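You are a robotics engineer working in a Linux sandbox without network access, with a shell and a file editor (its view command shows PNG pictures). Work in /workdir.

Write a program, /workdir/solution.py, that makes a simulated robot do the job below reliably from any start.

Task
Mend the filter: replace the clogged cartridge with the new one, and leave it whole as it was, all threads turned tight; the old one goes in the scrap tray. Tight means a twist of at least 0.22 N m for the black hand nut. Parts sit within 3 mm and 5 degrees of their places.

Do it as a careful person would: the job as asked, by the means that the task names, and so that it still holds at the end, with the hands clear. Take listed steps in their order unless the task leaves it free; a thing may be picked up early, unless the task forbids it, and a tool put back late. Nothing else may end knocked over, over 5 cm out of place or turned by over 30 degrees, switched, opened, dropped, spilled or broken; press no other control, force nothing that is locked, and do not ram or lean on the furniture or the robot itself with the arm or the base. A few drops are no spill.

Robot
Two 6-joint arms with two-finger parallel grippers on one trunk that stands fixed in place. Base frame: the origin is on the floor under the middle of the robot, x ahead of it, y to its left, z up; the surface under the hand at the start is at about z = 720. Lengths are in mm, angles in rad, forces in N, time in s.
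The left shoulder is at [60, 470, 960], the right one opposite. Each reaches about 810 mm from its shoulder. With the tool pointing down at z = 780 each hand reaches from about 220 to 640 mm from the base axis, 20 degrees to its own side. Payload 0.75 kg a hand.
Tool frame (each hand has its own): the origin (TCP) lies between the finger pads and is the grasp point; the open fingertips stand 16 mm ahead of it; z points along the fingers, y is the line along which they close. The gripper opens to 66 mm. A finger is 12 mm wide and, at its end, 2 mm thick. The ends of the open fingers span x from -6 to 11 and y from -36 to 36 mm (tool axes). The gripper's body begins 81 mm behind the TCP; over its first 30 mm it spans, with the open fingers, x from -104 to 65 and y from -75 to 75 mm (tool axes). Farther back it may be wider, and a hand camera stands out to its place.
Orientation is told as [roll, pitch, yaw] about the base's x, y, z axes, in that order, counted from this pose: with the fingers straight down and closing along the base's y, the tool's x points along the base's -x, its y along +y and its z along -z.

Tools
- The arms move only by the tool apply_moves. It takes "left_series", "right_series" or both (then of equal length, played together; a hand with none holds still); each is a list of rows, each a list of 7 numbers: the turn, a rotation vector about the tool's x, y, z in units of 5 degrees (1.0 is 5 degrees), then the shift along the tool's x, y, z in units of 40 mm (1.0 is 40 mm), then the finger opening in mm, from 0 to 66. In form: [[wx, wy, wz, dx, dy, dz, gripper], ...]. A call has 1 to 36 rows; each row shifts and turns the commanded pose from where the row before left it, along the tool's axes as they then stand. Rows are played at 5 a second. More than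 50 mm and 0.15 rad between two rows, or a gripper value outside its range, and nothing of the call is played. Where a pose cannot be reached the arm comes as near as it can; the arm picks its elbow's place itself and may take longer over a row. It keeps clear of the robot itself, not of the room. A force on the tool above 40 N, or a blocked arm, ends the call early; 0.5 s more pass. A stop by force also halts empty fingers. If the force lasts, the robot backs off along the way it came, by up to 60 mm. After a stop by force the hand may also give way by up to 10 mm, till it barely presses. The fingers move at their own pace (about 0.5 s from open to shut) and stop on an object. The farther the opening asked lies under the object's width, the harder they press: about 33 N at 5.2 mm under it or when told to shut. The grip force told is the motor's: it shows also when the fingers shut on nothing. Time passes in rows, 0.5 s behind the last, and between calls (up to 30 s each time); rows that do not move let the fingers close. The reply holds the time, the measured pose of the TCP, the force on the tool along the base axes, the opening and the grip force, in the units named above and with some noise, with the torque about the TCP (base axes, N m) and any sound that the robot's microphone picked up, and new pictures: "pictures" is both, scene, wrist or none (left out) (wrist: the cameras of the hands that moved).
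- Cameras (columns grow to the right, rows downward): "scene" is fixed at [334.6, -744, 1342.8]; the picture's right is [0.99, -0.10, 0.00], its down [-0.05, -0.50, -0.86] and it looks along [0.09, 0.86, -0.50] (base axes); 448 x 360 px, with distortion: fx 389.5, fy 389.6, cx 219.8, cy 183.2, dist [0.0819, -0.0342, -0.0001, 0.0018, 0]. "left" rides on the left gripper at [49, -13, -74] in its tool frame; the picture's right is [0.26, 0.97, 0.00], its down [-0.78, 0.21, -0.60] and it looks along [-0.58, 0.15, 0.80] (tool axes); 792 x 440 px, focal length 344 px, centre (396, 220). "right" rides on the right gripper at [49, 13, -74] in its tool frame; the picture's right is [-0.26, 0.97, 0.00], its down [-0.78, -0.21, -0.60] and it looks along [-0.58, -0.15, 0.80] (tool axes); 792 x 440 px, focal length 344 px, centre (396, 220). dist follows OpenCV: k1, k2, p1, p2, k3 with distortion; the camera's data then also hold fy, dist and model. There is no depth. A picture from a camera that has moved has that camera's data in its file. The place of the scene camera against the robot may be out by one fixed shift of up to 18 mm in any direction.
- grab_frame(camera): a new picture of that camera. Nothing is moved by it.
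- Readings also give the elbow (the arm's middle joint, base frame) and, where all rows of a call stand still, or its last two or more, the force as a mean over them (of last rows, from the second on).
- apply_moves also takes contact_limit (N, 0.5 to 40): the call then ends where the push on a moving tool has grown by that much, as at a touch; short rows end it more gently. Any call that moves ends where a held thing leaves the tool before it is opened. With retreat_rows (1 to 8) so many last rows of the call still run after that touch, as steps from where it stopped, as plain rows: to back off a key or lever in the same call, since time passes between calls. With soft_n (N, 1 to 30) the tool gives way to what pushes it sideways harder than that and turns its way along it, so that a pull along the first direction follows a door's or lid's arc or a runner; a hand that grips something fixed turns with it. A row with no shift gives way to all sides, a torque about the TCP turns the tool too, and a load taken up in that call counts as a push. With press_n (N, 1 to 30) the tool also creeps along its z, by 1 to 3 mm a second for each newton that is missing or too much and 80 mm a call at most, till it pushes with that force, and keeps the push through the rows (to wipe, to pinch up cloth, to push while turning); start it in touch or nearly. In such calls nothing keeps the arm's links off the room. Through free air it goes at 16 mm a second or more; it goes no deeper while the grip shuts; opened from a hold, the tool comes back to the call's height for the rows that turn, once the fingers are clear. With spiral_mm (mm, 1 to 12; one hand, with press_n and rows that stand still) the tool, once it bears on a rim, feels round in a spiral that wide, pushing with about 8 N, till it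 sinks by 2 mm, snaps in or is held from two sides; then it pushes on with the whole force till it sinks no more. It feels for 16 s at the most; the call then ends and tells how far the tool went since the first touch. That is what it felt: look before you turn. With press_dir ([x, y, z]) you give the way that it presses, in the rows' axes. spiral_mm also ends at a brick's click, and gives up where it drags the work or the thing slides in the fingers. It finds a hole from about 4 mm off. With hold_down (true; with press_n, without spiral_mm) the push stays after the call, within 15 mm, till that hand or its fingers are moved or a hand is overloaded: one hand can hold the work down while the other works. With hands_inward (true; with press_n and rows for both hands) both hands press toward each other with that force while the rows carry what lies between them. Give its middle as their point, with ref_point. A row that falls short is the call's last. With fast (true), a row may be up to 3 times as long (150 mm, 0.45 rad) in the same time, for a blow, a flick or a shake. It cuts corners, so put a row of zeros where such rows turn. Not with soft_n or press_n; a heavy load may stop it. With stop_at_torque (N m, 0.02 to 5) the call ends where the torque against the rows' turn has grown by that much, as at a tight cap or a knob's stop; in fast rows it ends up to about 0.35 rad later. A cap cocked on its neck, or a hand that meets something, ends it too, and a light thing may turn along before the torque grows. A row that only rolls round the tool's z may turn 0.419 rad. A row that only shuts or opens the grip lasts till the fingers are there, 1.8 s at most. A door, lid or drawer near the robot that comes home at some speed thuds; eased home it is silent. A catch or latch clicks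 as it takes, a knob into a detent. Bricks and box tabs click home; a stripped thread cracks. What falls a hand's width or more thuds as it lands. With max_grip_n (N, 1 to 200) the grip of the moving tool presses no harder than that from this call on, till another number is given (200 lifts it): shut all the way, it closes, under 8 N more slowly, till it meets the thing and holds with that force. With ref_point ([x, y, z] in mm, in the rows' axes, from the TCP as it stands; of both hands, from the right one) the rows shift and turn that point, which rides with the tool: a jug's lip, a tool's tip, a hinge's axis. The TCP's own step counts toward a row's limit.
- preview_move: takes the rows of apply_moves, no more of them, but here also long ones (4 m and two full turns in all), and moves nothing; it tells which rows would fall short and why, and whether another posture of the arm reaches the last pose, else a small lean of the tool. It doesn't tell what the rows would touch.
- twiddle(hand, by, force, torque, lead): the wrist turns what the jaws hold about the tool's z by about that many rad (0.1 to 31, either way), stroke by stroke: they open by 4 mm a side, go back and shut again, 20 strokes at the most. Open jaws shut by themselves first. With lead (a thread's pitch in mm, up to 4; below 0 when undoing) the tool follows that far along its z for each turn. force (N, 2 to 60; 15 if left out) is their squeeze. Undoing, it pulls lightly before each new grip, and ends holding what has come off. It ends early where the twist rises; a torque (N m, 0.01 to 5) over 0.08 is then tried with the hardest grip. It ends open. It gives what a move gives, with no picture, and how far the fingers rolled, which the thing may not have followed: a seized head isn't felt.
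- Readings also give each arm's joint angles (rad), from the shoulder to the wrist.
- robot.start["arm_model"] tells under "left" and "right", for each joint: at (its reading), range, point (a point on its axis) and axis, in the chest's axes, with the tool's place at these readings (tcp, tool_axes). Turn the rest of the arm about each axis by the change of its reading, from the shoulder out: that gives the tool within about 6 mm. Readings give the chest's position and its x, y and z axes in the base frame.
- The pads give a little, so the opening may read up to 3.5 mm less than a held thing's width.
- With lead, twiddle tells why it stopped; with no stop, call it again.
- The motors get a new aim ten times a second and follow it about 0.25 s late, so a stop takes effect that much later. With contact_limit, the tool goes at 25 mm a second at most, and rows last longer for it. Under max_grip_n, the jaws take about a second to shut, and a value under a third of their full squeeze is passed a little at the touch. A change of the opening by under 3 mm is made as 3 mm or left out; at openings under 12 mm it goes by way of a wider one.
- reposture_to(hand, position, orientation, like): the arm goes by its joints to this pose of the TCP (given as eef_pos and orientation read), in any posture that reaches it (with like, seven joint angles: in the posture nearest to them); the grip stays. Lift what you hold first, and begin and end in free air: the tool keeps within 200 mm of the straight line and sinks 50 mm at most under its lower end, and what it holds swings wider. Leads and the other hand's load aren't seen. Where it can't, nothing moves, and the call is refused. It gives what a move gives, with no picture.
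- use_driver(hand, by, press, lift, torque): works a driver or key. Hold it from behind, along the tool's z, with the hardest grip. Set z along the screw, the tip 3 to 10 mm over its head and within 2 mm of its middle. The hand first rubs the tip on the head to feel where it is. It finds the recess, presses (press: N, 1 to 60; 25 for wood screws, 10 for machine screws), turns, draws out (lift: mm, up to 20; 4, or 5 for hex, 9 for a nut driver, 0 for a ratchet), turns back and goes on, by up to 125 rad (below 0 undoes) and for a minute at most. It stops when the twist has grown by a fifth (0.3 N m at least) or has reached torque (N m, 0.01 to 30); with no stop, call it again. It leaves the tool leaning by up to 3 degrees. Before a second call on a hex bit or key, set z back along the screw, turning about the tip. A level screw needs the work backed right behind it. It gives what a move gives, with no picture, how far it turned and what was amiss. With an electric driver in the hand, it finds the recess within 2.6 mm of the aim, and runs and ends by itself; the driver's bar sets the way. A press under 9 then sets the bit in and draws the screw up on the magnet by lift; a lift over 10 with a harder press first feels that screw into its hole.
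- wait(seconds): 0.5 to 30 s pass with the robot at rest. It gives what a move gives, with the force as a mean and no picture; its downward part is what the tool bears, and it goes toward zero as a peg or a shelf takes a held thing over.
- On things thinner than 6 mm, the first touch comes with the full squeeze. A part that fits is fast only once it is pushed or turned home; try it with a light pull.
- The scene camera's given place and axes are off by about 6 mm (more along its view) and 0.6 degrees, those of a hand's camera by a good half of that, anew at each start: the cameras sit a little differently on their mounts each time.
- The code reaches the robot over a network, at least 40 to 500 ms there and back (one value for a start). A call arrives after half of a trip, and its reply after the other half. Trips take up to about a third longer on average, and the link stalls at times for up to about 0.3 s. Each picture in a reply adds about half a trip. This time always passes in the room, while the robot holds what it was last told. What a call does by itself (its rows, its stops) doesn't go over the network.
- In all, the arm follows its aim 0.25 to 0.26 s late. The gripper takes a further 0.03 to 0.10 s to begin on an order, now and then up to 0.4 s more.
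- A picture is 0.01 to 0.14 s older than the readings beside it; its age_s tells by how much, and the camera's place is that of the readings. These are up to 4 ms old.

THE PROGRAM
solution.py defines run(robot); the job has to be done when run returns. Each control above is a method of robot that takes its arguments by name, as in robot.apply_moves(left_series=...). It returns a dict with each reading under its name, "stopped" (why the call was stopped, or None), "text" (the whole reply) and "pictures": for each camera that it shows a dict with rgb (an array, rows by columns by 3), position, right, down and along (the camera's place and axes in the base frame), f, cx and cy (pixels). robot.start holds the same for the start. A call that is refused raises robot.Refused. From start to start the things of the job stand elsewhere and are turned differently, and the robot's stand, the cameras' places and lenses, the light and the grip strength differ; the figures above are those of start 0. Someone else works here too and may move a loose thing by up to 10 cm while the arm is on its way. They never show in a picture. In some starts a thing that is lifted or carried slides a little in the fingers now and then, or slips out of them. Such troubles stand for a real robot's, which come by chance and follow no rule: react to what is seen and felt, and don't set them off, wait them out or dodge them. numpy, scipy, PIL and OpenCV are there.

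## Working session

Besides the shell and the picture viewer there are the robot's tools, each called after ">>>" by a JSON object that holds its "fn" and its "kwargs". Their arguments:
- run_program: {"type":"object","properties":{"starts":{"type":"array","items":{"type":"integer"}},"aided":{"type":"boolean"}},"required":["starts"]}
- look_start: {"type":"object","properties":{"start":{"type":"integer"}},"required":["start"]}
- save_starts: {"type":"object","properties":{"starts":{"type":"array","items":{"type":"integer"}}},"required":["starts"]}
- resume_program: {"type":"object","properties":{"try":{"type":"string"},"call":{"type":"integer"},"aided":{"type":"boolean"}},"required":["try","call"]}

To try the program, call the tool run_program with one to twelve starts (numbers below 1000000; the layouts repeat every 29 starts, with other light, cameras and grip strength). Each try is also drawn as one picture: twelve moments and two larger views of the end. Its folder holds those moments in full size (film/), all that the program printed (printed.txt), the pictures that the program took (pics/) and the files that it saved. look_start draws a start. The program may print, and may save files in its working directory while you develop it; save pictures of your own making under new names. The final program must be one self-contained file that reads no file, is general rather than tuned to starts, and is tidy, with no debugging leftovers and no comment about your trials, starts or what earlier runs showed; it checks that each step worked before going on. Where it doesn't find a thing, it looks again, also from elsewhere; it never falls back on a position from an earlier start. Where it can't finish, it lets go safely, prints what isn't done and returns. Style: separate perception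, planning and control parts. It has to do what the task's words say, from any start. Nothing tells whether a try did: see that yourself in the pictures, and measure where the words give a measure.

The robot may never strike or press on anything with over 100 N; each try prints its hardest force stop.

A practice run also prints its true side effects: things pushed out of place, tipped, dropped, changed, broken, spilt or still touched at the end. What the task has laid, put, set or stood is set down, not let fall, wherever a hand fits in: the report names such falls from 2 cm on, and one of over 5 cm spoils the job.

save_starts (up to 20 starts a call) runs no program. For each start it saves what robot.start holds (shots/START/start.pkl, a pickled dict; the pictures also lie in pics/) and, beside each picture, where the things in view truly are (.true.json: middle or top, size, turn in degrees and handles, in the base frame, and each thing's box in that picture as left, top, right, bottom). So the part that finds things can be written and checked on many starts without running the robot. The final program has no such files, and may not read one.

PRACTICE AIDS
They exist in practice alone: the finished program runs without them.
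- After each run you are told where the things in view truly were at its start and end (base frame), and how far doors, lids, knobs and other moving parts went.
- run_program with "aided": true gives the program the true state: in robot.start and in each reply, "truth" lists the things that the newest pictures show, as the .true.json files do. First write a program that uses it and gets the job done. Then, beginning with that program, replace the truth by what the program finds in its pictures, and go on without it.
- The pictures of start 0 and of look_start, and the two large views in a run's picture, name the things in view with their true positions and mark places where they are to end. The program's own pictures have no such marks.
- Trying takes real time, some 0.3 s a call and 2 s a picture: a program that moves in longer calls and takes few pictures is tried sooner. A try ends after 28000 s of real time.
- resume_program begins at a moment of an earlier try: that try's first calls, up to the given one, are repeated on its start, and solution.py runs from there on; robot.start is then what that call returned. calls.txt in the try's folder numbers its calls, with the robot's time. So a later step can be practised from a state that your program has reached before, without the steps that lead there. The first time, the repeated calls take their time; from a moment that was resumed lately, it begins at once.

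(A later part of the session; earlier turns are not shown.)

```bash
cd /workdir; cat src/60_planning.py
```

```text
# ======================================================================================
# Planning: reach, clearance, viewpoints, grasps, free places and ways
# ======================================================================================

JOINT_RANGE = np.array([[-2.9, -1.0, ELBOW_STRAIGHT + 0.28, -2.9, 0.3, -2.93], [2.9, 1.1, 2.7, 2.9, 2.09, 2.93]])
REST = {"left": tool_pose((270, 320, 1060), -0.62, 0.2), "right": tool_pose((270, -320, 1060), 0.62, 0.2)}
CARRY_LEVEL = TABLE + ROD_TOP + 14  # the underside of a carried thing clears everything that stands about
GRIP_HEIGHT = {"nut": 22.0, "housing": 92.0, "base": 102.0, "old cartridge": 76.0, "new cartridge": 76.0}
GRIP_TILTS = (0.15, 0.3, 0.45, 0.6, 0.75, 0.9, 1.05)
TIPPING_TILTS = (-0.75, -0.6, -0.45, -0.3, -0.15, 0.0, 0.15, 0.3, 0.45, 0.6, 0.75)
TURNING_RANGE = 566.0  # from a shoulder, within which an upright hand can turn the nut and lift it


def reachable(hand, *tools, slack=0.0):
    return all((JOINT_RANGE[0] - slack < joints).all() and (joints < JOINT_RANGE[1] + slack).all()
               for joints in map(hand.reading_for, tools))


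def awkwardness(hand, tool):
    """Grows as the wrist is twisted or the elbow stretched; infinite out of reach."""
    if not reachable(hand, tool):
        return np.inf
    joints = hand.reading_for(tool)
    return 0.4 * abs(joints[3]) + 0.1 * abs(joints[5]) + 1.5 * max(0.0, 0.75 + ELBOW_STRAIGHT - joints[2])


def heading_to(hand, point):
    return bearing(SHOULDER[hand.name], point)


def range_to(hand, point):
    return np.hypot(*(point[:2] - SHOULDER[hand.name][:2]))


def backed(tool, distance):
    return tool @ pose(UP * -distance)


def looking_at(hand, point, distance, tilt, swing=0.0):
    """A tool pose that shows a point in the open part of the picture, between the fingertips."""
    sight = CAMERA_MOUNT[hand.name][:3, :3] @ [0, -0.15, 1]
    tool = tool_pose((0, 0, 0), heading_to(hand, point) + swing, tilt)
    return pose(point - apply(tool, CAMERA_MOUNT[hand.name][:3, 3] + sight * distance)) @ tool


def entry_depth(thing):
    """How far the tool is drawn back from its grasp for the fingertips to be clear of the thing."""
    return thing.height - GRIP_HEIGHT[thing.name] + 28


def grip_angle(grasp):
    """The tilt that the hand has in a grasp (its pose in the thing's frame) while the thing is upright."""
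    return np.pi - lean(grasp)


def release_lean(thing, grasp):
    """The least lean at which a thing can be put down without the hand meeting the table.

    A toppled thing may have to be stood up in stages, by way of the leans near which it rests.
    """
    if thing.name == "nut":
        return next((angle for angle in (0.0, 1.0, 1.75) if grip_angle(grasp) - angle <= 0.87), np.pi)
    return 0.0 if grip_angle(grasp) <= 1.35 and grasp[2, 3] > GRIP_HEIGHT[thing.name] - 15 else 1.57


def stands_in(thing, grasp, tilts=GRIP_TILTS):
    """Whether a grasp is one with which a thing can be stood upright among others."""
    return grip_angle(grasp) < max(tilts) + 0.12 and not release_lean(thing, grasp)


def toppled_grasps(thing, frame):
    """The (effort, tool) in which the fingers can close on a thing that lies in a pose. A tube offers its length."""
    heights, rolls = [GRIP_HEIGHT[thing.name]], [0.0]
    if thing.name != "nut":
        heights, rolls = heights + [thing.height / 2, 20.0], [0.0, 0.3, -0.3, 0.6, -0.6]
    count = 12 if lean(frame) > 2.6 else 2
    headings = bearing((0, 0), frame[:3, 2]) + np.arange(count) * 2 * np.pi / count
    fingers = np.vstack([part.points for part in hand_parts(66.0)[2:]])
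    for height, roll, heading, tilt in product(heights, rolls, headings, TIPPING_TILTS):
        tool = pose(apply(frame, UP * height), frame[:3, 2] * roll) @ tool_pose((0, 0, 0), heading, tilt)
        back = max(0.0, TABLE + 4 - apply(tool, fingers)[:, 2].min()) / -tool[2, 2]
        if back < 10 or not roll:
            yield tilt ** 2 + 2 * roll ** 2 + 0.003 * abs(height - thing.height / 2), backed(tool, back)


def within_reach(hand, tool):
    """The pose, drawn towards the shoulder as far as is needed; if that does not help, with the joints held back."""
    for distance in range(0, 240, 12):
        nearer = pose(rot(UP * heading_to(hand, tool[:3, 3])) @ [-distance, 0, 0]) @ tool
        if reachable(hand, nearer):
            return nearer
    return hand.pose_at(np.clip(hand.reading_for(tool), JOINT_RANGE[0] + 0.01, JOINT_RANGE[1] - 0.01))


def sweep(hand, *corners):
    """Poses from corner to corner: on straight ways, with the last joint kept off its stop, or else by the joints."""
    path = []
    for start, end in zip(corners, corners[1:]):
        first, last = hand.reading_for(start), hand.reading_for(end)
        roll = last[5] - first[5]
        unrolled = end @ pose(turn=UP * -roll)
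        count = max(len(line(start, unrolled)), int(abs(roll) / 0.12) + 1)
        leg = [blend(start, unrolled, share) @ pose(turn=UP * roll * share) for share in np.linspace(0, 1, count + 1)]
        if not reachable(hand, *leg, slack=0.05):
            leg = [hand.pose_at(joints) for joints in np.linspace(first, last, 2 * count + 1)]
        path += leg[1:]
    return path


def separation(body, frames, other):
    """The least distance from a thing or a hand of a body, given as (pose, part) pairs, at any of its poses."""
    frame, parts = other.pose(), other.parts
    skin = np.vstack([apply(place, part.skin) for place, part in body])
    skin = np.vstack([apply(inverse(frame) @ one, skin) for one in frames])
    other_skin = np.vstack([part.skin for part in parts])
    other_skin = np.vstack([apply(inverse(one) @ frame, other_skin) for one in frames])
    return min([part.distances(skin).max(1).min() for part in parts]
               + [part.distances(apply(inverse(place), other_skin)).max(1).min() for place, part in body])


class Place:
    """Where a thing is to rest, and at what lean: an offset from the thing that bears it, or a point on the table."""

    def __init__(self, support, offset, leaning=0.0):
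        self.support, self.offset, self.leaning = support, np.array(offset, float), leaning
        self.on_rod = support is not None and support.name == "base"
        self.in_tray = support is not None and support.name == "tray"

    def position(self):
        return apply(self.support.pose(), self.offset) if self.support else self.offset

    def posture(self, thing, grasp):
        """A held thing's pose against an upright frame at the place; it leans so that the hand is raised.

        Scrap that has been picked up lying is laid in its tray.
        """
        leaning = 1.57 if self.in_tray and not stands_in(thing, grasp) else self.leaning
        turns = [rot(grasp[:3, 1] * side * leaning) for side in (1, -1)]
        return thing.resting(min(turns, key=lambda turn: turn[2] @ grasp[:3, 2]))

    def headroom(self):
        """How far a thing has to go straight up to be free of the place."""
        return CARRY_LEVEL - self.position()[2] if self.on_rod else 45.0


def place_of(thing):
    return Place(thing.parent, thing.local[:3, 3])


class Planner:
    def __init__(self, scene):
        self.scene = scene

    # ---- clearance and ways ----

    def clearance(self, hand, tools, ignore=(), gap=None):
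        """The least distance of the hand and its load, at any of the poses, from all other things."""
        held = [thing for thing in self.scene.things.values() if thing.parent is hand]
        own = [(pose(), part) for part in hand_parts(gap or hand.gap)]
        own += [(thing.local, part) for thing in held if thing not in ignore for part in thing.parts]
        skin = np.vstack([apply(frame, part.skin) for frame, part in own])
        least = self.scene.table.room(np.vstack([apply(tool, skin) for tool in tools]))
        for other in self.scene.solids():
            if other is not hand and other not in held and other not in ignore:
                least = min(least, separation(own, tools, other) - (25 if isinstance(other, Hand) else 0))
        return least

    def way_out(self, hand):
        """Poses that lead up and away if the hand stands too close to something for a route to begin; else none."""
        here = hand.pose()
        for share in (0.15, 0.3, 0.45) if self.clearance(hand, [here]) < 2 else ():
            end = within_reach(hand, blend(raised(here, 250 * share), REST[hand.name], share))
            if self.clearance(hand, [end]) > 5:
                return sweep(hand, here, end)
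        return []

    def route(self, hand, goal):
        """Poses from here to the goal: straight if that is clear, else over the top. None if there is no way."""
        way_out = self.way_out(hand)
        start = way_out[-1] if way_out else hand.pose()
        at_ends, top = self.clearance(hand, [start, goal]) - 1, max(start[2, 3], goal[2, 3])
        if at_ends < 1 or not reachable(hand, goal):
            return None
        for margin, height in product((min(25, at_ends), min(10, at_ends / 2)), [None, *np.arange(top, 1140, 35)]):
            corners = [start, goal]
            if height:
                corners[1:1] = [within_reach(hand, raised(end, height - end[2, 3])) for end in corners]
            path = sweep(hand, *corners)
            if reachable(hand, *path, slack=0.05) and self.clearance(hand, path) >= margin:
                return way_out + path
        return None

    def way_over(self, hand, load, goal):
        """A route to the goal on which a load is first raised to the carrying level, and above it if that can be."""
        start = hand.pose()
        high = within_reach(hand, raised(start, max(0.0, CARRY_LEVEL - load.position()[2])))
        for extra in (25, 12, 0):
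            up = sweep(hand, start, raised(high, extra))
            over = sweep(hand, raised(high, extra), raised(goal, extra), goal)
            if reachable(hand, *up, *over, slack=0.05) and self.clearance(hand, over) > 9:
                return up + over
        return self.route(hand, goal)

    def way_to_view(self, hand, point, distance, tilt, swing=0.0, margin=30.0):
        """A route to the viewpoint nearest to the wished one that can be had."""
        for farther in (0, 30, 60, 100, 150, 220):
            for more in (0, 0.12, -0.12, 0.25, -0.25, 0.4):
                tool = looking_at(hand, point, distance + farther, tilt + more, swing)
                if reachable(hand, tool) and tool[2, 3] > 915 and self.clearance(hand, [tool]) > margin:
                    path = self.route(hand, tool)
                    if path:
                        return path
        return None

    # ---- grasps and places ----

    def placing(self, hand, thing, place, grasp=None):
        """The easiest clear way to have a round thing at a place, as it is held or in a given grasp: (cost, tool).

        A thing that is left leaning should point away from the shoulder; so it is easiest to tip up further.
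        """
        grasp = inverse(thing.local) if grasp is None else grasp
        spot, posture, options = place.position(), place.posture(thing, grasp), []
        for angle in np.arange(36) * np.pi / 18:
            tool = pose(spot, UP * (heading_to(hand, spot) + angle)) @ posture @ grasp
            if abs(tool[2, 1]) < 0.25 and reachable(hand, tool):
                tools = [tool, backed(tool, entry_depth(thing))] + [raised(tool, place.headroom() / k) for k in (2, 1)]
                outward = rot(UP * angle)[0] @ posture[:3, 2]
                options.append((max(awkwardness(hand, one) for one in tools) + abs(tool[2, 1]) - outward / 2, tools))
        on_spot = [other for other in self.scene.things.values()
                   if other.name in SEATS and other.parent and np.hypot(*(other.position() - spot)[:2]) < 10]
        on_spot += [place.support] if place.in_tray and lean(posture) > 1 else []
        for cost, tools in sorted(options, key=lambda option: option[0]):
            if cost < np.inf and self.clearance(hand, tools, [thing, *on_spot, *self.scene.hands.values()], 66.0) > 10:
                return cost, tools[0]
        return np.inf, None

    @staticmethod
    def tilts(thing, onward):
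        """The tilts at which a thing may be gripped. The nut goes onto the rod in an upright hand, to be turned."""
        if thing.name != "nut":
            return GRIP_TILTS
        return (0.0,) if onward else (0.0, *GRIP_TILTS)

    def suits(self, hand, thing, place, grasp=None):
        """Whether a thing can be put at a place, as it is held or in a given grasp."""
        grasp = inverse(thing.local) if grasp is None else grasp
        return ((place.in_tray or stands_in(thing, grasp, self.tilts(thing, place)))
                and self.placing(hand, thing, place, grasp)[1] is not None)

    def grasp(self, thing, place, onward=None):
        """The easiest (hand, tool) to take a thing from a place with, such that it can be stood at another; or None."""
        best, choice = np.inf, None
        for hand in self.scene.hands.values():
            for tilt in self.tilts(thing, onward):
                grasp = tool_pose(UP * GRIP_HEIGHT[thing.name], 0, tilt)
                cost, tool = self.placing(hand, thing, place, grasp) if tilt < best else (np.inf, None)
                if onward and cost < np.inf:
                    cost += self.placing(hand, thing, onward, grasp)[0]
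                if cost + tilt < best:
                    best, choice = cost + tilt, (hand, tool)
        return choice

    def relaying(self, thing, onward):
        """The (hand, tool) to take a thing with, to put it where it can be taken anew for the onward place; or None."""
        for tilt, hand in product(self.tilts(thing, None), self.scene.hands.values()):
            grasp = tool_pose(UP * GRIP_HEIGHT[thing.name], 0, tilt)
            tool = self.placing(hand, thing, place_of(thing), grasp)[1]
            if tool is not None and self.parking(hand, thing, onward, grasp):
                return hand, tool
        return None

    def lying_holds(self, thing, frame, most_lean, margin):
        """The clear (hand, tool, grasp) on a thing that lies in a pose, to put it down at a lean; the best first."""
        hands, body, options = list(self.scene.hands.values()), [(pose(), GRIPPER_BODY), (pose(), CAMERA_BODY)], []
        for (effort, tool), hand in product(toppled_grasps(thing, frame), hands):
            grasp, tools = inverse(frame) @ tool, [tool, backed(tool, entry_depth(thing)), raised(tool, 45)]
            leaning = release_lean(thing, grasp)
            if leaning < most_lean:
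                cost = effort + max(awkwardness(hand, one) for one in tools) + (grip_angle(grasp) - leaning) ** 2
                options.append((cost + 2 * leaning, hand, tools, grasp))
        for cost, hand, tools, grasp in sorted(options, key=lambda option: option[0]):
            if (cost < np.inf and separation(body, [thing.pose() @ grasp], thing) > 5
                    and self.clearance(hand, tools, [thing, *hands], 66.0) > margin):
                yield hand, tools[0], grasp

    def tipping(self, thing, onward):
        """The easiest (hand, tool) to take a toppled thing with, to put it down as upright as can be; or None."""
        if "cartridge" in thing.name and not any(self.lying_holds(thing, thing.pose(), 1.0, 6)):
            thing.swap_ends()  # they are alike
        for margin in (6, 1):
            holds = list(islice(self.lying_holds(thing, thing.pose(), lean(thing.pose()) + 0.3, margin), 12))
            for hand, tool, grasp in holds:
                if onward and self.suits(hand, thing, onward, grasp):
                    return hand, tool
            for hand, tool, grasp in holds:
                if self.parking(hand, thing, grasp=grasp):
                    return hand, tool
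        return None

    def has_way(self, thing, shift):
        """Whether a thing can slide so far over the table, past the other things."""
        body, ignore = [(pose(), part) for part in thing.parts], self.scene.group(thing)
        frames = [pose(shift * share) @ thing.pose() for share in np.linspace(0.2, 1, 5)]
        return all(separation(body, frames, other) > min(10, separation(body, [thing.pose()], other) - 2)
                   for other in self.scene.things.values() if other.known and other not in ignore)

    def stroking(self, thing, way):
        """The easiest (hand, tool, end) to push a toppled thing along with the tips of the shut fingers; or None.

        The tips rise to the thing's top as they go, so that it rolls under them and does not jam.
        """
        hands, body, options = list(self.scene.hands.values()), [(pose(), part) for part in hand_parts(0.0)], []
        half = thing.middle()[2] - TABLE
        for hand, swing, tilt, share in product(hands, (0, 0.5, -0.5), GRIP_TILTS[:5], (0.0, 0.35, 0.7)):
            heading = heading_to(hand, thing.middle()) + swing
            amid = backed(tool_pose(thing.middle() + UP * half * share, heading, tilt), 16)
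            behind = (pose(-way * back) @ amid for back in range(12, 90, 3))
            tool = next((one for one in behind if separation(body, [one], thing) > 0), None)
            if tool is not None:
                tip = apply(tool, UP * 16) + way * 80 + UP * (half * (1 - share) + 3)
                tools = [tool, backed(tool, entry_depth(thing)), backed(tool_pose(tip, heading, 0.75 * tilt), 16)]
                overhang = max(0.0, -tool[:3, 2] @ way)
                options.append((max(awkwardness(hand, one) for one in tools) + 2 * overhang + share, hand, tools))
        for cost, hand, tools in sorted(options, key=lambda option: option[0]):
            if (cost < np.inf and self.clearance(hand, tools, [thing, *hands], 1.0) > -4
                    and self.clearance(hand, tools[1:2], hands, 66.0) > 3):
                return hand, tools[0], tools[2]
        return None

    def nudging(self, thing):
        """A stroke, across a toppled thing or along it, towards the nearest place where it can be taken; or None."""
        frame, heading = thing.pose(), bearing((0, 0), thing.pose()[:3, 2])
        for distance, quarter in product((40, 80, 130), (1, 3, 0, 2)):
            way = rot(UP * (heading + quarter * np.pi / 2))[:, 0]
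            if (self.scene.table.inland(thing.middle() + way * distance) > 60 and self.has_way(thing, way * distance)
                    and any(self.lying_holds(thing, pose(way * distance) @ frame, lean(frame) + 0.3, 10))):
                plan = self.stroking(thing, way)
                if plan:
                    return plan
        return None

    def leads_on(self, thing, spot, frame, onward):
        """Whether a thing that is put on a spot can be taken again, to be tipped up further or brought onward."""
        if spot.leaning:
            return any(self.lying_holds(thing, frame, spot.leaning - 0.3, 10))
        return self.grasp(thing, spot, onward) is not None

    def free_places(self, thing):
        """The cells of the table, each with a cost for standing a thing there: bare all round, far from the edges."""
        cells = self.scene.table.cells.reshape(-1, 3)
        room, edge = (10 * cv2.distanceTransform(np.pad(area, 1).astype(np.uint8), cv2.DIST_L2, 5)[1:-1, 1:-1].ravel()
                      for area in (self.scene.table.bare, self.scene.table.top()))
        cost = np.where(room > thing.radius + 22, 0.01 * np.maximum(0, 100 - room), np.inf)
        cost += 0.006 * np.maximum(0, 170 - edge)
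        for other in self.scene.things.values():
            if other.known and other is not thing:
                local = apply(inverse(other.pose()), cells)
                apart = np.min([part.distances(local)[:, :16].max(1) for part in other.parts], axis=0)
                cost += np.where(apart > thing.radius + 30, 0.008 * np.maximum(0, 140 - apart), np.inf)
        return cells, cost

    def parking(self, hand, thing, onward=None, grasp=None):
        """The best free place for a hand to put a thing down, from which it can be brought to another; or None."""
        grasp = inverse(thing.local) if grasp is None else grasp
        leaning = release_lean(thing, grasp)
        onward = None if leaning else onward
        cells, crowding = self.free_places(thing)
        cost = crowding + 0.002 * np.linalg.norm(cells - thing.position(), axis=1)
        cost += 0.003 * np.maximum(0, cells[:, 0] - 480)
        next_hand = min(self.scene.hands.values(), key=lambda one: range_to(one, onward.position())) if onward else hand
        for one in {hand, next_hand}:
            ranges = np.linalg.norm(cells[:, :2] - SHOULDER[one.name][:2], axis=1)
            cost += 0.006 * np.maximum(0, np.maximum(350 - ranges, ranges - (410 if leaning else 490)))
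        for passed_over in range(25, 105, 2):
            best = cost.argmin()
            spot = Place(None, cells[best], leaning)
            effort, tool = self.placing(hand, thing, spot, grasp) if cost[best] < np.inf else (np.inf, None)
            if effort < 1.2:
                frame = tool @ inverse(grasp)
                ends = apply(frame, np.outer([thing.radius, thing.height - thing.radius], UP))
                under = [np.linalg.norm(cells - end, axis=1).argmin() for end in ends]
                if crowding[under].max() < np.inf and self.leads_on(thing, spot, frame, onward):
                    return spot
            cost[np.linalg.norm(cells - cells[best], axis=1) < passed_over] = np.inf
        return None

    # ---- shifting the whole filter ----

    def shifts_into_range(self):
        """Ways to shift the filter after which an upright hand reaches its nut, the shortest first."""
        foot, shifts = self.scene.things["base"].position(), []
        for hand, aside in product(self.scene.hands.values(), (0.0, 0.3, -0.3, 0.6, -0.6)):
            distance = (range_to(hand, foot) - TURNING_RANGE + 18) / np.cos(aside)
            shifts.append(rot(UP * (heading_to(hand, foot) + aside)) @ [-distance, 0, 0])
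        return sorted(shifts, key=np.linalg.norm)

    def shifting(self, shifts):
        """The (hand, tool, shift) to slide the filter with, by the first shift that has room; or None.

        The pads are a hinge about the line on which they close, so the pull should go nearly along that line.
        """
        base = self.scene.things["base"]
        centre = base.position() + UP * GRIP_HEIGHT["base"]
        whole, shifts = self.scene.group(base), [shift for shift in shifts if self.has_way(base, shift)]
        for swings, shift in product(((1.05, -1.05, 0.8, -0.8), (0.5, -0.5, 0.0)), shifts):
            hand = min(self.scene.hands.values(), key=lambda one: range_to(one, centre + shift / 2))
            outward = shift * np.sign(shift @ (centre - SHOULDER[hand.name]))
            for swing, tilt in product(swings, (0.45, 0.6, 0.3)):  # a tilted hand keeps the elbow bent
                tool = tool_pose(centre, bearing((0, 0), outward) + swing, tilt)
                tools = [tool, backed(tool, entry_depth(base)), pose(shift) @ tool]
                if (max(awkwardness(hand, one) for one in tools) < 0.6
                        and self.clearance(hand, tools[:2], [*whole[1:], *self.scene.hands.values()], 66.0) > 5):
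                    return hand, tool, shift
        return None
```

View /workdir/runs/060_start600135/film.png

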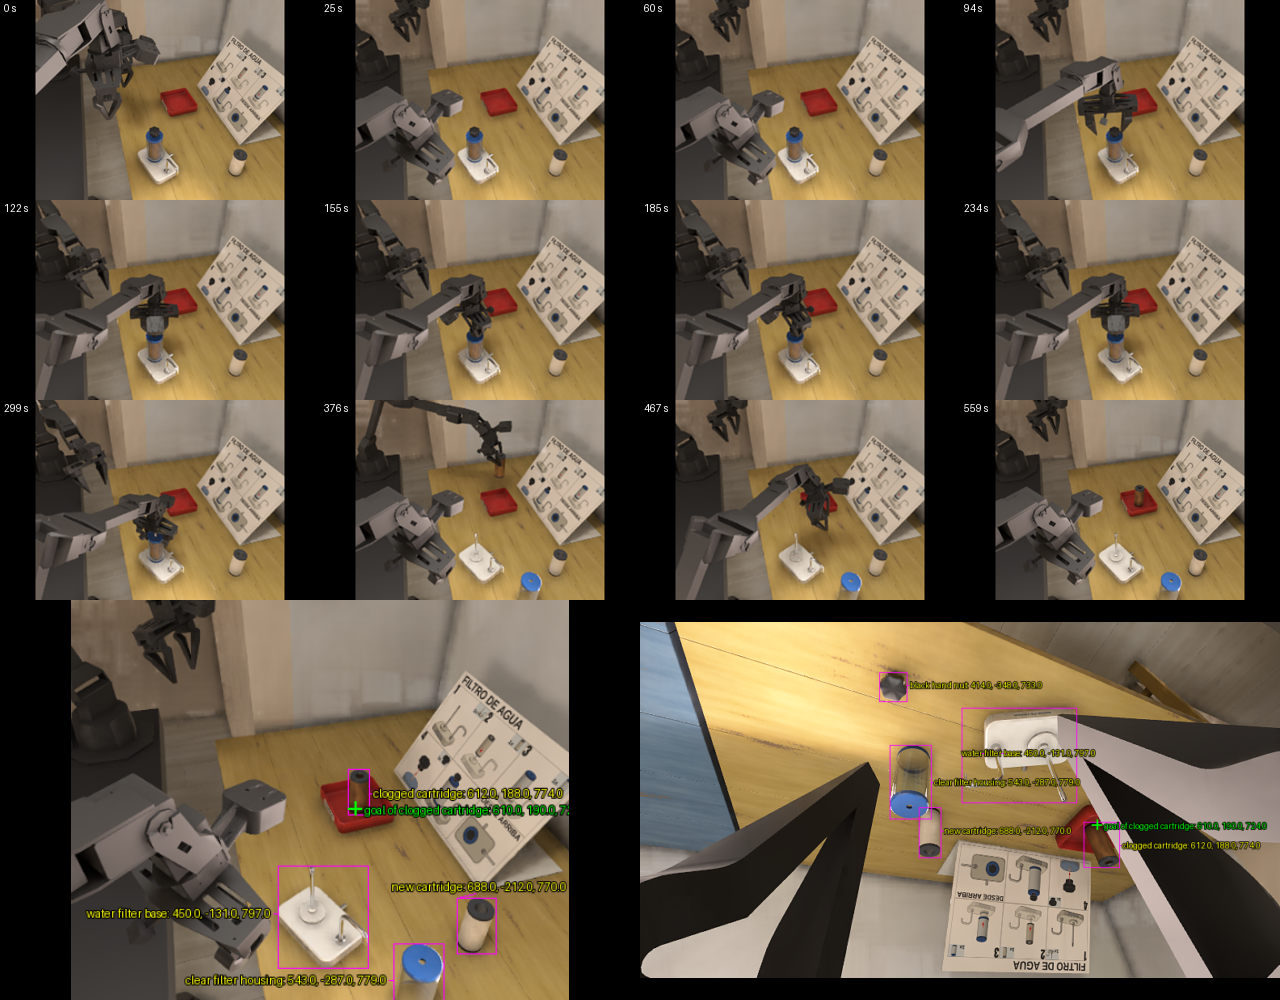

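```bash
cd /workdir; cat src/70_job.py; cat dev/fake.py; ls dev
```

```text
# ======================================================================================
# The job, part 1: moving about and looking
# ======================================================================================

SURVEY_POINTS = [(430, -40), (560, -200), (560, 170), (380, -240), (380, 170), (520, -400), (650, -30)]
SURVEY_ROUNDS = [(450, 0.0), (450, 0.5), (450, -0.5), (370, 0.25), (370, -0.25)]  # distance and swing of the camera


class Looking:
    def __init__(self, robot):
        self.rig = Rig(robot)
        self.scene, self.arms = self.rig.scene, self.rig.arms
        self.planner = Planner(self.scene)
        self.base, self.housing, self.nut, self.old, self.new, self.tray = self.scene.things.values()
        self.needed = list(self.scene.things.values())
        self.first_turn = None  # how the base stood at the beginning
        self.shifted = np.zeros(3)  # how far the hands have slid the filter

    def other(self, arm):
        return self.arms["left" if arm.side == "right" else "right"]

    def nearest(self, point):
        return sorted(self.arms.values(), key=lambda arm: range_to(arm.hand, point))

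    def go(self, arm, path):
        if path is None:
            raise Trouble(f"the {arm.side} hand has no free way")
        if not arm.command_known:
            arm.synchronise()
        arm.follow(path)

    def travel(self, arm, goal):
        if np.linalg.norm(difference(arm.hand.pose(), goal) * spread(1, 100)) > 3:
            self.go(arm, self.planner.route(arm.hand, goal))

    def rest(self, arm):
        if np.linalg.norm(arm.error(REST[arm.side])) > 30:
            self.travel(arm, REST[arm.side])

    def look(self, arm, seek=()):
        """Takes a picture. Returns the things that showed where they are now believed to be."""
        view = self.rig.view(arm)
        seen = self.scene.observe(view)
        for thing in seek:
            if not thing.known and (self.scene.search_rod(view, thing) or self.scene.search(view, thing)):
                seen += self.scene.group(thing)
        if self.housing in seen and self.housing.toppled():
            self.scene.tell_ends(view, self.housing)
        return seen

    def look_at(self, arm, point, distance, tilt, swing=0.0, seek=(), margin=30.0):
        path = self.planner.way_to_view(arm.hand, np.array(point, float), distance, tilt, swing, margin)
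        if path is None:
            return []
        self.go(arm, path)
        return self.look(arm, seek)

    def free_arms(self, point):
        """The arms, first those that hold nothing and then by their range to a point."""
        return sorted(self.nearest(point), key=lambda arm: self.scene.load(arm.hand) is not None)

    def confirm(self, thing):
        """Looks closely, from two more sides, at a thing that may have fallen over. Returns whether it shows."""
        sightings = 0
        for arm, swing in product(self.free_arms(thing.middle()), (0.8, -0.8, 0.0)):
            if sightings < 2:
                self.rest(self.other(arm))
                sightings += thing in self.look_at(arm, thing.middle(), 330, 0.05, swing)
        return sightings > 0

    def find(self, things):
        """Looks over the table, with either hand and from several sides, until all the things are known."""
        last_places = {thing: thing.local for thing in things}
        first = [thing.position()[:2] for thing in things if thing.position().any()]
        for (distance, swing), (x, y) in product(SURVEY_ROUNDS, first + SURVEY_POINTS):
            missing, point = [thing for thing in things if not thing.known], np.array([x, y, TABLE + 40])
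            if not missing:
                return
            arm = self.free_arms(point)[0]
            self.rest(self.other(arm))
            self.look_at(arm, point, distance, 0.05, swing, missing)
            for thing in missing:
                if thing.known and thing.disturbed and thing.parent is None and not self.confirm(thing):
                    thing.reset(None, last_places[thing])
                    thing.known = False
        missing = [thing.name for thing in things if not thing.known]
        if missing:
            raise Missing("the " + " and the ".join(missing) + " cannot be found")

    def calibrate(self):
        """Learns how each camera sits on its hand, from pictures of the fingers in changing light."""
        for arm in self.arms.values():
            arm.synchronise()
            arm.move(REST[arm.side])
        for arm in self.arms.values():
            views = []
            for roll in (1.4, 0.7, -0.7, -1.4, 0.0):
                arm.move(REST[arm.side] @ pose(turn=UP * roll))
                views.append(self.rig.view(arm))
            if self.scene.fit_fingers(views) < 0.8:
                raise Trouble(f"the {arm.side} camera does not show its fingers")

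    def survey(self):
        """Finds the things, then shows each arm the filter from several sides to learn that arm's errors."""
        wanted = (self.base, self.tray, self.new)
        for arm in self.arms.values():
            self.look(arm, wanted)
        self.find(wanted)
        for arm in self.nearest(self.base.position())[::-1]:
            self.rest(self.other(arm))
            for distance, tilt, swing in ((380, 0.35, 0), (300, 0.0, 0.6), (300, 0.0, -0.6), (290, -0.15, 0)):
                self.look_at(arm, self.base.position() + UP * 80, distance, tilt, swing)
        self.first_turn = self.base.pose()[:3, :3]
exec(open('/workdir/dev/core.py').read())
import traceback
def truth(n):
    T={}
    for f in glob.glob(f'/workdir/shots/{n}/pics/*.true.json'):
        for t in json.load(open(f))['things']: T[t['name']]=t
    return T
class Fake:
    class Refused(Exception): pass
    def __init__(s,n):
        s.start=pickle.load(open(f'/workdir/shots/{n}/start.pkl','rb')); s.T={h:reading(s.start,h) for h in HANDS}; s.gap=dict(left=66,right=66); s.n=0; s.rows=0; s.trace=[]
    def reply(s):
        s.n+=1; d=dict(stopped=None)
        for h in HANDS:
            d[h+'_eef_pos']=s.T[h][:3,3]; d[h+'_orientation']=Rotation.from_matrix(s.T[h][:3,:3]@FINGERS_DOWN).as_euler('xyz'); d[h+'_finger_gap']=s.gap[h]; d[h+'_joint angles']=[0]*7; d[h+'_wrist_torque']=np.array([0,0,getattr(s,'tw',0.)])
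        return d
    def reposture_to(s,**k): return s.reply()
    def apply_moves(s,**k):
        for h in HANDS:
            for r in k.get(h+'_series',[]):
                s.T[h]=s.T[h]@pose(np.array(r[3:6])*40,np.array(r[:3])*np.radians(5)); s.rows+=1; s.trace.append((h,s.T[h]))
                if r[6]>0: s.gap[h]=r[6]
        rl=sum(r[2] for h in HANDS for r in k.get(h+'_series',[]))*np.radians(5); s.tw=1. if 0.05<rl<0.21 else 0.
        d=s.reply()
        if k.get('stop_at_torque')==0.12 and s.J.nut_height()<1.5: d['stopped']='torque'
        return d
Arm.commanded=lambda s,j,lead=0,push=0: pose(SHOULDER[s.side])@forward(j)[0]
Arm.learn=lambda *a:None
def lower(s,tool,due,step=4.5):
    s.move(raised(tool,max(due,0))); return due>0
Arm.lower=lower
def grip(s,arm,thing):
    s.rig.robot.gap[arm.side]=WIDTH[thing.name]; arm.fingers(0)
    if not (thing is s.nut and thing.parent and s.log and s.log[-1].startswith('nut')): s.log.append('%s %s%.2f'%(thing.name[:3],arm.side[0],np.pi-lean(arm.hand.pose())))
Handling.grip=grip
_lg=Handling.let_go
def lg(s,arm,thing):
    s.log.append('->%s'%('(%d,%d,l%.1f,t%.2f)'%(*thing.position()[:2],lean(thing.pose()),np.pi-lean(arm.hand.pose())) if not thing.parent else thing.parent.name)); _lg(s,arm,thing)
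Handling.let_go=lg
def look(s,arm,seek=()):
    for t in s.scene.things.values(): t.known=True
    s.looks+=1; return list(s.scene.things.values())
Looking.look=look
_la=Looking.look_at
def la(s,arm,*a,**k):
    r=_la(s,arm,*a,**k)
    if not r: s.log.append('NOVIEW-'+arm.side[0])
    return r
Looking.look_at=la
_sl=Planner.shifting
def sl(s,shifts):
    r=_sl(s,shifts); print('   slide',r and (r[0].name,round(lean(r[1]),2),r[0].reading_for(r[1]).round(2).tolist(),r[2])); return r
Planner.shifting=sl
Looking.calibrate=lambda s:[(a.synchronise(),a.move(REST[a.side])) for a in s.arms.values()]
def setup(n):
    R=Fake(n); J=Job(R); T=truth(n); J.log=[]; J.looks=0; R.J=J
    b=T['water filter base']; y=np.radians(b['yaw']); J.base.reset(None,pose(np.array(b['centre'])-rot(UP*y)@[43.3,9,77],UP*y),spread(0,0))
    J.new.reset(None,pose(np.r_[T['new cartridge']['centre'][:2],TABLE]),spread(0,0))
    t=T['filter scrap']; J.tray.reset(None,pose(np.r_[t['top'][:2],TABLE],UP*np.radians(t['yaw'])),spread(0,0))
    c=J.scene.table.cells; J.scene.table.depths[:]=700; J.scene.table.bare=(c[...,0]>285)&(c[...,0]<640)&(c[...,1]>-480)&(c[...,1]<380)
    return R,J
if __name__=='__main__':
  for n in map(int,sys.argv[1:]):
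    try:
        R,J=setup(n); t0=time.time(); J.mend(); print(n,' '.join(J.log),'| calls',R.n,'rows',R.rows,'looks',J.looks,'cpu %.0f'%(time.time()-t0),flush=True)
    except Exception: print(n,J.log); traceback.print_exc()
a1.py
a2.py
ba.py
ba2.py
bare.png
c1.py
cal.py
cams_007_start20.pkl
cases.pkl
chk.py
col.py
core.py
devfit.py
devlog.py
drops.py
e1.py
e2.py
e3.py
e4.py
e5.py
e6.py
ed.py
eng.py
exp.py
exp2.py
f_a.txt
f_b.txt
fake.py
fake2.py
fake3.py
fing.py
fing2.py
fkt.py
full.py
fv.pkl
geo.pkl
inject.py
inject2.py
inject3.py
k1.py
k2.py
k3.py
k4.py
k5.py
k6.py
k7.py
k8.py
lib.py
m.png
m1.png
m2.png
m3.png
mk.sh
mont.py
ov.py
p.sh
q1.py
q10.py
q11.py
q12.py
q13.py
q14.py
q15.py
q2.py
q20.py
q21.py
q22.py
q23.py
q24.py
q3.py
q4.py
q5.py
q6.py
q7.py
q7.sh
q8.py
q9.py
reach.py
scenes.pkl
sheet0.png
sheet1.png
sheet2.png
sid.py
sid2.py
sid3.py
sid4.py
sid5.py
sid6.py
sid7.py
snap.py
snapdata.py
t1.py
t2.py
t3.py
t4.py
t5.py
t6.py
t7.py
t8.py
tab.py
tab2.py
tr.py
tr2.py
trk.py
trv.py
v1.py
v2.py
v3.py
v4.py
v5.py
v6.py
v7.py
w1.py
w2.py
w3.py
x1.py
x2.py
x3.py
x4.py
y1.py
y10.py
y2.py
y3.py
y4.py
y5.py
y6.py
y7.py
y8.py
y9.py
z.py
```

```bash
cd /workdir; cat src/30_shapes.py; sed -n 1,135p src/10_geometry.py
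```

```text
# ======================================================================================
# Perception, part 1: the shapes and colours of the things
# ======================================================================================

# Mean and spread of ln(blue/green), ln(red/green) and ln(green), each less that of the table top.
COLOURS = {
    "wood": ((0.00, 0.00, -0.05), (0.08, 0.05, 0.35)),
    "pale": ((0.40, -0.11, 0.25), (0.14, 0.08, 0.28)),
    "dark": ((0.50, -0.14, -1.15), (0.14, 0.09, 0.45)),
    "blue": ((0.97, -0.59, -0.70), (0.16, 0.14, 0.50)),
    "red": ((0.40, 0.93, -1.10), (0.22, 0.22, 0.50)),
    "brown": ((0.15, 0.22, -0.50), (0.12, 0.09, 0.40)),
}
SIDES = np.array([[np.cos(a), np.sin(a), 0] for a in np.arange(16) * np.pi / 8] + [UP, -UP])


def rings(*profile, lobes=0.0):
    """Corners of a round piece from (radius, height) pairs; lobes makes it six-sided."""
    angle = np.arange(48) * np.pi / 24
    scale = 1 - lobes * np.cos(3 * angle) ** 2
    return np.vstack([np.c_[r * scale * np.cos(angle), r * scale * np.sin(angle), 0 * angle + z] for r, z in profile])


def block(x_range, y_range, corner, *profile):
    """Corners of a box with round upright edges, from (inset, height) pairs."""
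    angle = (np.linspace(0, 1, 8) + np.arange(4)[:, None]).ravel() * np.pi / 2
    x = np.where(np.repeat([1, 0, 0, 1], 8), x_range[1] - corner, x_range[0] + corner)
    y = np.where(np.repeat([1, 1, 0, 0], 8), y_range[1] - corner, y_range[0] + corner)
    return np.vstack([np.c_[x + (corner - inset) * np.cos(angle), y + (corner - inset) * np.sin(angle), 0 * angle + z]
                      for inset, z in profile])


class Part:
    """A convex piece of a thing. One without a colour is not looked for, but it hides and obstructs."""

    def __init__(self, points, colour=None):
        self.points, self.colour = points, colour
        self.extent = (points @ SIDES.T).max(0)
        self.skin = points[::max(1, len(points) // 32)]

    def distances(self, points):
        """How far points in the thing's frame lie outside each bounding plane."""
        return points @ SIDES.T - self.extent

    def hides(self, eye, points, margin):
        near, far = self.distances(eye) - margin, self.distances(points) - margin
        crossing = near / np.where(near == far, 1e-9, near - far)
        enters = np.where(near > 0, np.where(far > 0, np.inf, crossing), 0).max(1)
        leaves = np.where((near <= 0) & (far > 0), crossing, 1).min(1)
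        return enters <= leaves


def cartridge_parts(colour):
    return [Part(rings((21.6, 0), (21.85, 0.3), (21.85, 5.4)), "dark"), Part(rings((21.5, 5.4), (21.5, 94.6)), colour),
            Part(rings((21.85, 94.6), (21.85, 99.7), (21.6, 100)), "dark")]


# Every thing has its origin in the middle of its underside; the base has it under the rod.
SHAPES = {
    "base": [Part(block((-55, 95.4), (-50, 50), 18.7, (2.5, 0), (0, 2.3), (0, 23), (2.9, 26)), "pale"),
             Part(rings((4, 26), (4, 154))),
             Part(block((62, 78), (-8, 8), 7, (0, 26), (0, 104))),
             Part(block((66, 142), (-6, 6), 5, (0, 68), (0, 104))),
             Part(block((14, 26), (50, 68), 1, (0, 7), (0, 19)))],
    "housing": [Part(rings((29.3, 0.6), (29.3, 6.9)), "blue"), Part(rings((28.5, 8), (28.5, 109))),
                Part(rings((29.8, 110), (29.8, 116.1), (27.9, 118)), "blue")],
    "nut": [Part(rings((10.1, 0), (10.1, 13.4)), "dark"),
            Part(rings((18.7, 13.4), (18.7, 24.5), (16.7, 26), lobes=0.19), "dark")],
    "old cartridge": cartridge_parts("brown"),
    "new cartridge": cartridge_parts("pale"),
    "tray": [Part(block((-75, 75), (-69.7, 69.7), 11.5, (2.4, 0), (0, 32.3), (1.2, 33.5)), "red")],
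}

# Glossy sides can mirror the table and vanish against it; the rims of these top faces show then.
TOP_FACES = {
    "base": Part(block((-55, 95.4), (-50, 50), 18.7, (0.3, 24.2)), "pale"),
    "housing": Part(rings((29.6, 116.6)), "blue"),
    "nut": Part(rings((18.6, 24.5), lobes=0.19), "dark"),
}

# How high above the table each part's underside lies in the whole filter.
SEATS = {"old cartridge": 34.0, "new cartridge": 34.0, "housing": 26.0, "nut": 144.0}
# The angles from upright at which a part that has fallen over can come to rest.
TOPPLED = {"nut": (1.0, 1.57, np.pi), "housing": (1.57,), "old cartridge": (1.57,), "new cartridge": (1.57,)}
# What the fingers read in a grip; the base is gripped by the housing that is screwed onto it.
WIDTH = {"nut": 35.5, "housing": 58.6, "base": 58.6, "old cartridge": 43.2, "new cartridge": 43.2}
ROD_TOP, TRAY_FLOOR, THREAD_PITCH, THREAD_LENGTH = 154.0, 4.0, 1.25, 7.6

# The hand, in the tool frame. A finger's points are given outwards from the face of its pad.
FINGER_TIP = np.array([[15.2, 15.7, -18], [8.7, 0.2, 15.6], [-1.2, -0.2, 14.56], [-15.7, 3.85, -24.9]])
FINGER_ROOT = np.array([[20, 34, -42], [20, 75, -55], [-27, 6, -55], [-20, 75, -62]])
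GRIPPER_BODY = Part(block((-104, 65), (-75, 75), 20, (0, -200), (0, -81)))
CAMERA_BODY = Part(block((35, 80), (-36, 36), 5, (0, -105), (0, -62)))
CAMERA_MOUNT = {
    "left": pose([48.5, -12.8, -74.5], Rotation.from_matrix(
        [[0.2559, -0.7759, -0.5766], [0.9667, 0.2053, 0.1528], [0, -0.5965, 0.8026]]).as_matrix()),
    "right": pose([48.6, 12.7, -73.7], Rotation.from_matrix(
        [[-0.2559, -0.7759, -0.5766], [0.9667, -0.2053, -0.1528], [0, -0.5965, 0.8026]]).as_matrix()),
}


def finger_points(points, gap, side):
    return (points + [0, gap / 2, 0]) * [1, side, 1]


def hand_parts(gap):
    sections = [[(-7, 12, 0, 8, 0), (-2, 9, 0, 2, 16)], [(-16, 16, 0, 19, -25), (-7, 12, 0, 8, 0)],
                [(-25, 22, 0, 42, -81), (-16, 16, 0, 19, -25)]]
    fingers = [np.array([[x, y, z] for x0, x1, y0, y1, z in section for x in (x0, x1) for y in (y0, y1)])
               for section in sections]
    return [GRIPPER_BODY, CAMERA_BODY] + [Part(finger_points(f, gap, side)) for f in fingers for side in (1, -1)]


class Thing(Frame):
    """A rigid thing of the job. It is unknown until it has been found."""

    def __init__(self, belief, name):
        super().__init__(belief, None, pose())
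        self.name, self.parts, self.known = name, SHAPES[name], False
        self.disturbed = False  # it has been lost, and may have fallen over
        self.over_rod = False  # it has been lost there, and may have slid down
        self.taken_lying = False  # so its weight can swing it about the pads
        self.corners = np.vstack([part.points for part in self.parts])
        self.height, self.radius = self.corners[:, 2].max(), np.hypot(*self.corners[:, :2].T).max()

    def middle(self):
        return apply(self.pose(), UP * self.height / 2)

    def toppled(self):
        return self.parent is None and lean(self.local) > 0.4

    def resting(self, turn):
        """The pose in which the thing, so turned, rests on the level z = 0 with its middle over the origin."""
        return pose(np.r_[-turn[:2, 2] * self.height / 2, max(0.0, -(self.corners @ turn[2]).min())], turn)

    def loosen_on_table(self, shift, turn):
        """Allows for sliding and spinning on the table; a toppled thing may also have rolled and rocked."""
        self.loosen(spread((shift, shift, 0), (0, 0, turn)), self.local[:3, :3].T)
        if self.toppled():
            self.loosen(spread(0.7, (0.04, 0.04, 0.4)))

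    def swap_ends(self):
        self.reset(None, self.pose() @ pose(UP * self.height, (np.pi, 0, 0)))
        self.loosen_on_table(3, 0.05)

    def outline(self, view):
        """For each coloured part: points on its outline (base frame), their outward normals, and the part."""
        frame, face = self.pose(), TOP_FACES.get(self.name)
        for part in self.parts + ([face] if face else []):
            corners = apply(frame, part.points)
            pixels, depth = view.project(corners)
            if part.colour and depth.min() > 15:
                if part is not face:
                    corners = corners[cv2.convexHull(pixels.astype(np.float32), returnPoints=False).ravel()]
                yield *view.trace(np.vstack([corners, corners[0]])), part


class Hand(Frame):
    """The tool frame, with the arm's chain of frames behind it and the camera's on it."""

    def __init__(self, belief, side):
        shoulder = Frame(belief, None, pose(SHOULDER[side]), spread(4, (0.015, 0.015, 0.001)))
        self.linkage = Linkage(belief, shoulder, np.array([0.02, 0.02, 0.02, 0.05, 0.035, 0.05]))
        super().__init__(belief, self.linkage, pose())
        self.mount = Frame(belief, self, CAMERA_MOUNT[side], spread(3, 0.005))
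        self.camera = Frame(belief, self.mount, pose())
        self.name, self.gap = side, 66.0

    @property
    def parts(self):
        return hand_parts(self.gap)

    def read(self, tool_reading):
        """Takes the pose that the motors tell. What the model leaves over wanders as the arm moves."""
        reading = backward(pose(-SHOULDER[self.name]) @ tool_reading)
        kept = np.exp(-np.linalg.norm(reading - self.linkage.reading) / 0.7)
        self.linkage.reading = reading
        self.local = blend(pose(), self.local, kept)
        self.belief.covariance[self.index] *= kept
        self.belief.covariance[:, self.index] *= kept
        self.loosen(spread(0.5, 0.0015) * np.sqrt(1 - kept ** 2))

    def pose_at(self, reading):
        return self.linkage.pose_at(reading) @ self.local

    def reading_for(self, tool):
        return self.linkage.reading_for(tool @ inverse(self.local))

    def outline(self, view):
        for side in (1, -1):
            corners = finger_points(FINGER_TIP, self.gap, side)
            yield *view.trace(apply(self.pose(), corners)), Part(corners, "shade")
"""Mend the water filter: nut off, housing off, swap the cartridge, housing on, nut tight.

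Parts of this file: geometry, estimation, perception, control, planning, the job.
Lengths are in mm and angles in rad; a pose is a 4 x 4 matrix in the robot's base frame.
"""
from itertools import islice, product

import cv2
import numpy as np
from scipy.linalg import block_diag
from scipy.ndimage import minimum_filter1d
from scipy.spatial.transform import Rotation


class Trouble(Exception):
    """A step cannot be finished."""


class Missing(Trouble):
    """A thing cannot be found, from whichever side it is sought."""


class Lost(Trouble):
    """A thing is not, or no longer, where it was believed to be."""

    def __init__(self, thing, how):
        super().__init__(f"the {thing.name} {how}")
        self.thing = thing


# ======================================================================================
# Geometry
# ======================================================================================

TABLE = 720.0
UP = np.array([0.0, 0.0, 1.0])
FINGERS_DOWN = np.diag([-1.0, 1.0, -1.0])
HANDS = ("left", "right")

SHOULDER = {"left": np.array([60.0, 470.0, 960.0]), "right": np.array([60.0, -470.0, 960.0])}
LINKS = np.array([[0, 0, 0], [0, 0, 0], [59.55, 0, 300], [0, 0, 300], [0, 0, 0], [0, 0, 0]])
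JOINT_AXES = np.eye(3)[[2, 1, 1, 2, 1, 2]]
HAND_LENGTH = 199.7
UPPER_ARM, FOREARM = np.linalg.norm(LINKS[2:4], axis=1)
ELBOW_STRAIGHT = np.arctan2(LINKS[2, 0], LINKS[2, 2])
TRUNK_FRONT, TRUNK_TOP = 200.0, 830.0  # of the slab that bears the arms, with the margin that the robot keeps


def rot(vector):
    return cv2.Rodrigues(np.asarray(vector, float))[0]


def rotvec(matrix):
    return Rotation.from_matrix(matrix).as_rotvec()


def pose(position=(0, 0, 0), turn=(0, 0, 0)):
    """A pose from a position and a rotation vector or matrix."""
    result = np.eye(4)
    result[:3, :3] = turn if np.ndim(turn) == 2 else rot(turn)
    result[:3, 3] = position
    return result


def inverse(frame):
    return pose(-frame[:3, :3].T @ frame[:3, 3], frame[:3, :3].T)


def apply(frame, points):
    return np.asarray(points, float) @ frame[:3, :3].T + frame[:3, 3]


def difference(start, end):
    """Shift and turn from one pose to another, in the axes of the first."""
    step = inverse(start) @ end
    return np.r_[step[:3, 3], rotvec(step[:3, :3])]


def adjoint(frame):
    """Turns a small motion in the frame's own axes into one in the base frame."""
    turn, result = frame[:3, :3], np.zeros((6, 6))
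    result[:3, :3] = result[3:, 3:] = turn
    result[:3, 3:] = np.cross(frame[:3, 3], turn.T).T
    return result


def raised(frame, height):
    return pose(UP * height) @ frame


def lean(frame):
    """The angle between the frame's z axis and the upright line."""
    return np.arccos(np.clip(frame[2, 2], -1, 1))


def righted(frame):
    """The nearest turn whose z axis points up."""
    axis = np.cross(frame[:3, 2], UP)
    size = np.linalg.norm(axis)
    return rot(axis / max(size, 1e-9) * np.arctan2(size, frame[2, 2])) @ frame[:3, :3]


def blend(start, end, share):
    step = difference(start, end) * share
    return start @ pose(step[:3], step[3:])


def forward(joints):
    """The tool's pose from the shoulder, and the small motion that each joint gives."""
    frame, screws = np.eye(4), []
    for link, axis, angle in zip(LINKS, JOINT_AXES, joints):
        frame = frame @ pose(link, axis * angle)
        direction = frame[:3, :3] @ axis
        screws.append(np.r_[np.cross(frame[:3, 3], direction), direction])
    return frame @ pose(UP * HAND_LENGTH), np.array(screws).T


def backward(tool):
    """Joint angles, elbow up, for a tool pose from the shoulder; stretched out if too far."""
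    x, y, z = tool[:3, 3] - HAND_LENGTH * tool[:3, 2]
    cosine = (x * x + y * y + z * z - UPPER_ARM ** 2 - FOREARM ** 2) / (2 * UPPER_ARM * FOREARM)
    bend, waist = np.arccos(np.clip(cosine, -1, 1)), np.arctan2(y, x)
    upper = np.arctan2(np.hypot(x, y), z) - np.arctan2(FOREARM * np.sin(bend), UPPER_ARM + FOREARM * np.cos(bend))
    wrist = (rot(UP * waist) @ rot([0, upper + bend, 0])).T @ tool[:3, :3]
    return np.array([waist, upper - ELBOW_STRAIGHT, bend + ELBOW_STRAIGHT, np.arctan2(wrist[1, 2], wrist[0, 2]),
                     np.arccos(np.clip(wrist[2, 2], -1, 1)), np.arctan2(wrist[2, 1], -wrist[2, 0])])


def bearing(origin, point):
    return np.arctan2(point[1] - origin[1], point[0] - origin[0])


def tool_pose(position, heading, tilt=0.0, roll=0.0):
    """Fingers down, then tilted towards the heading and rolled about themselves."""
    return pose(position, rot(UP * heading) @ rot([0, -tilt, 0]) @ FINGERS_DOWN @ rot(UP * roll))
```

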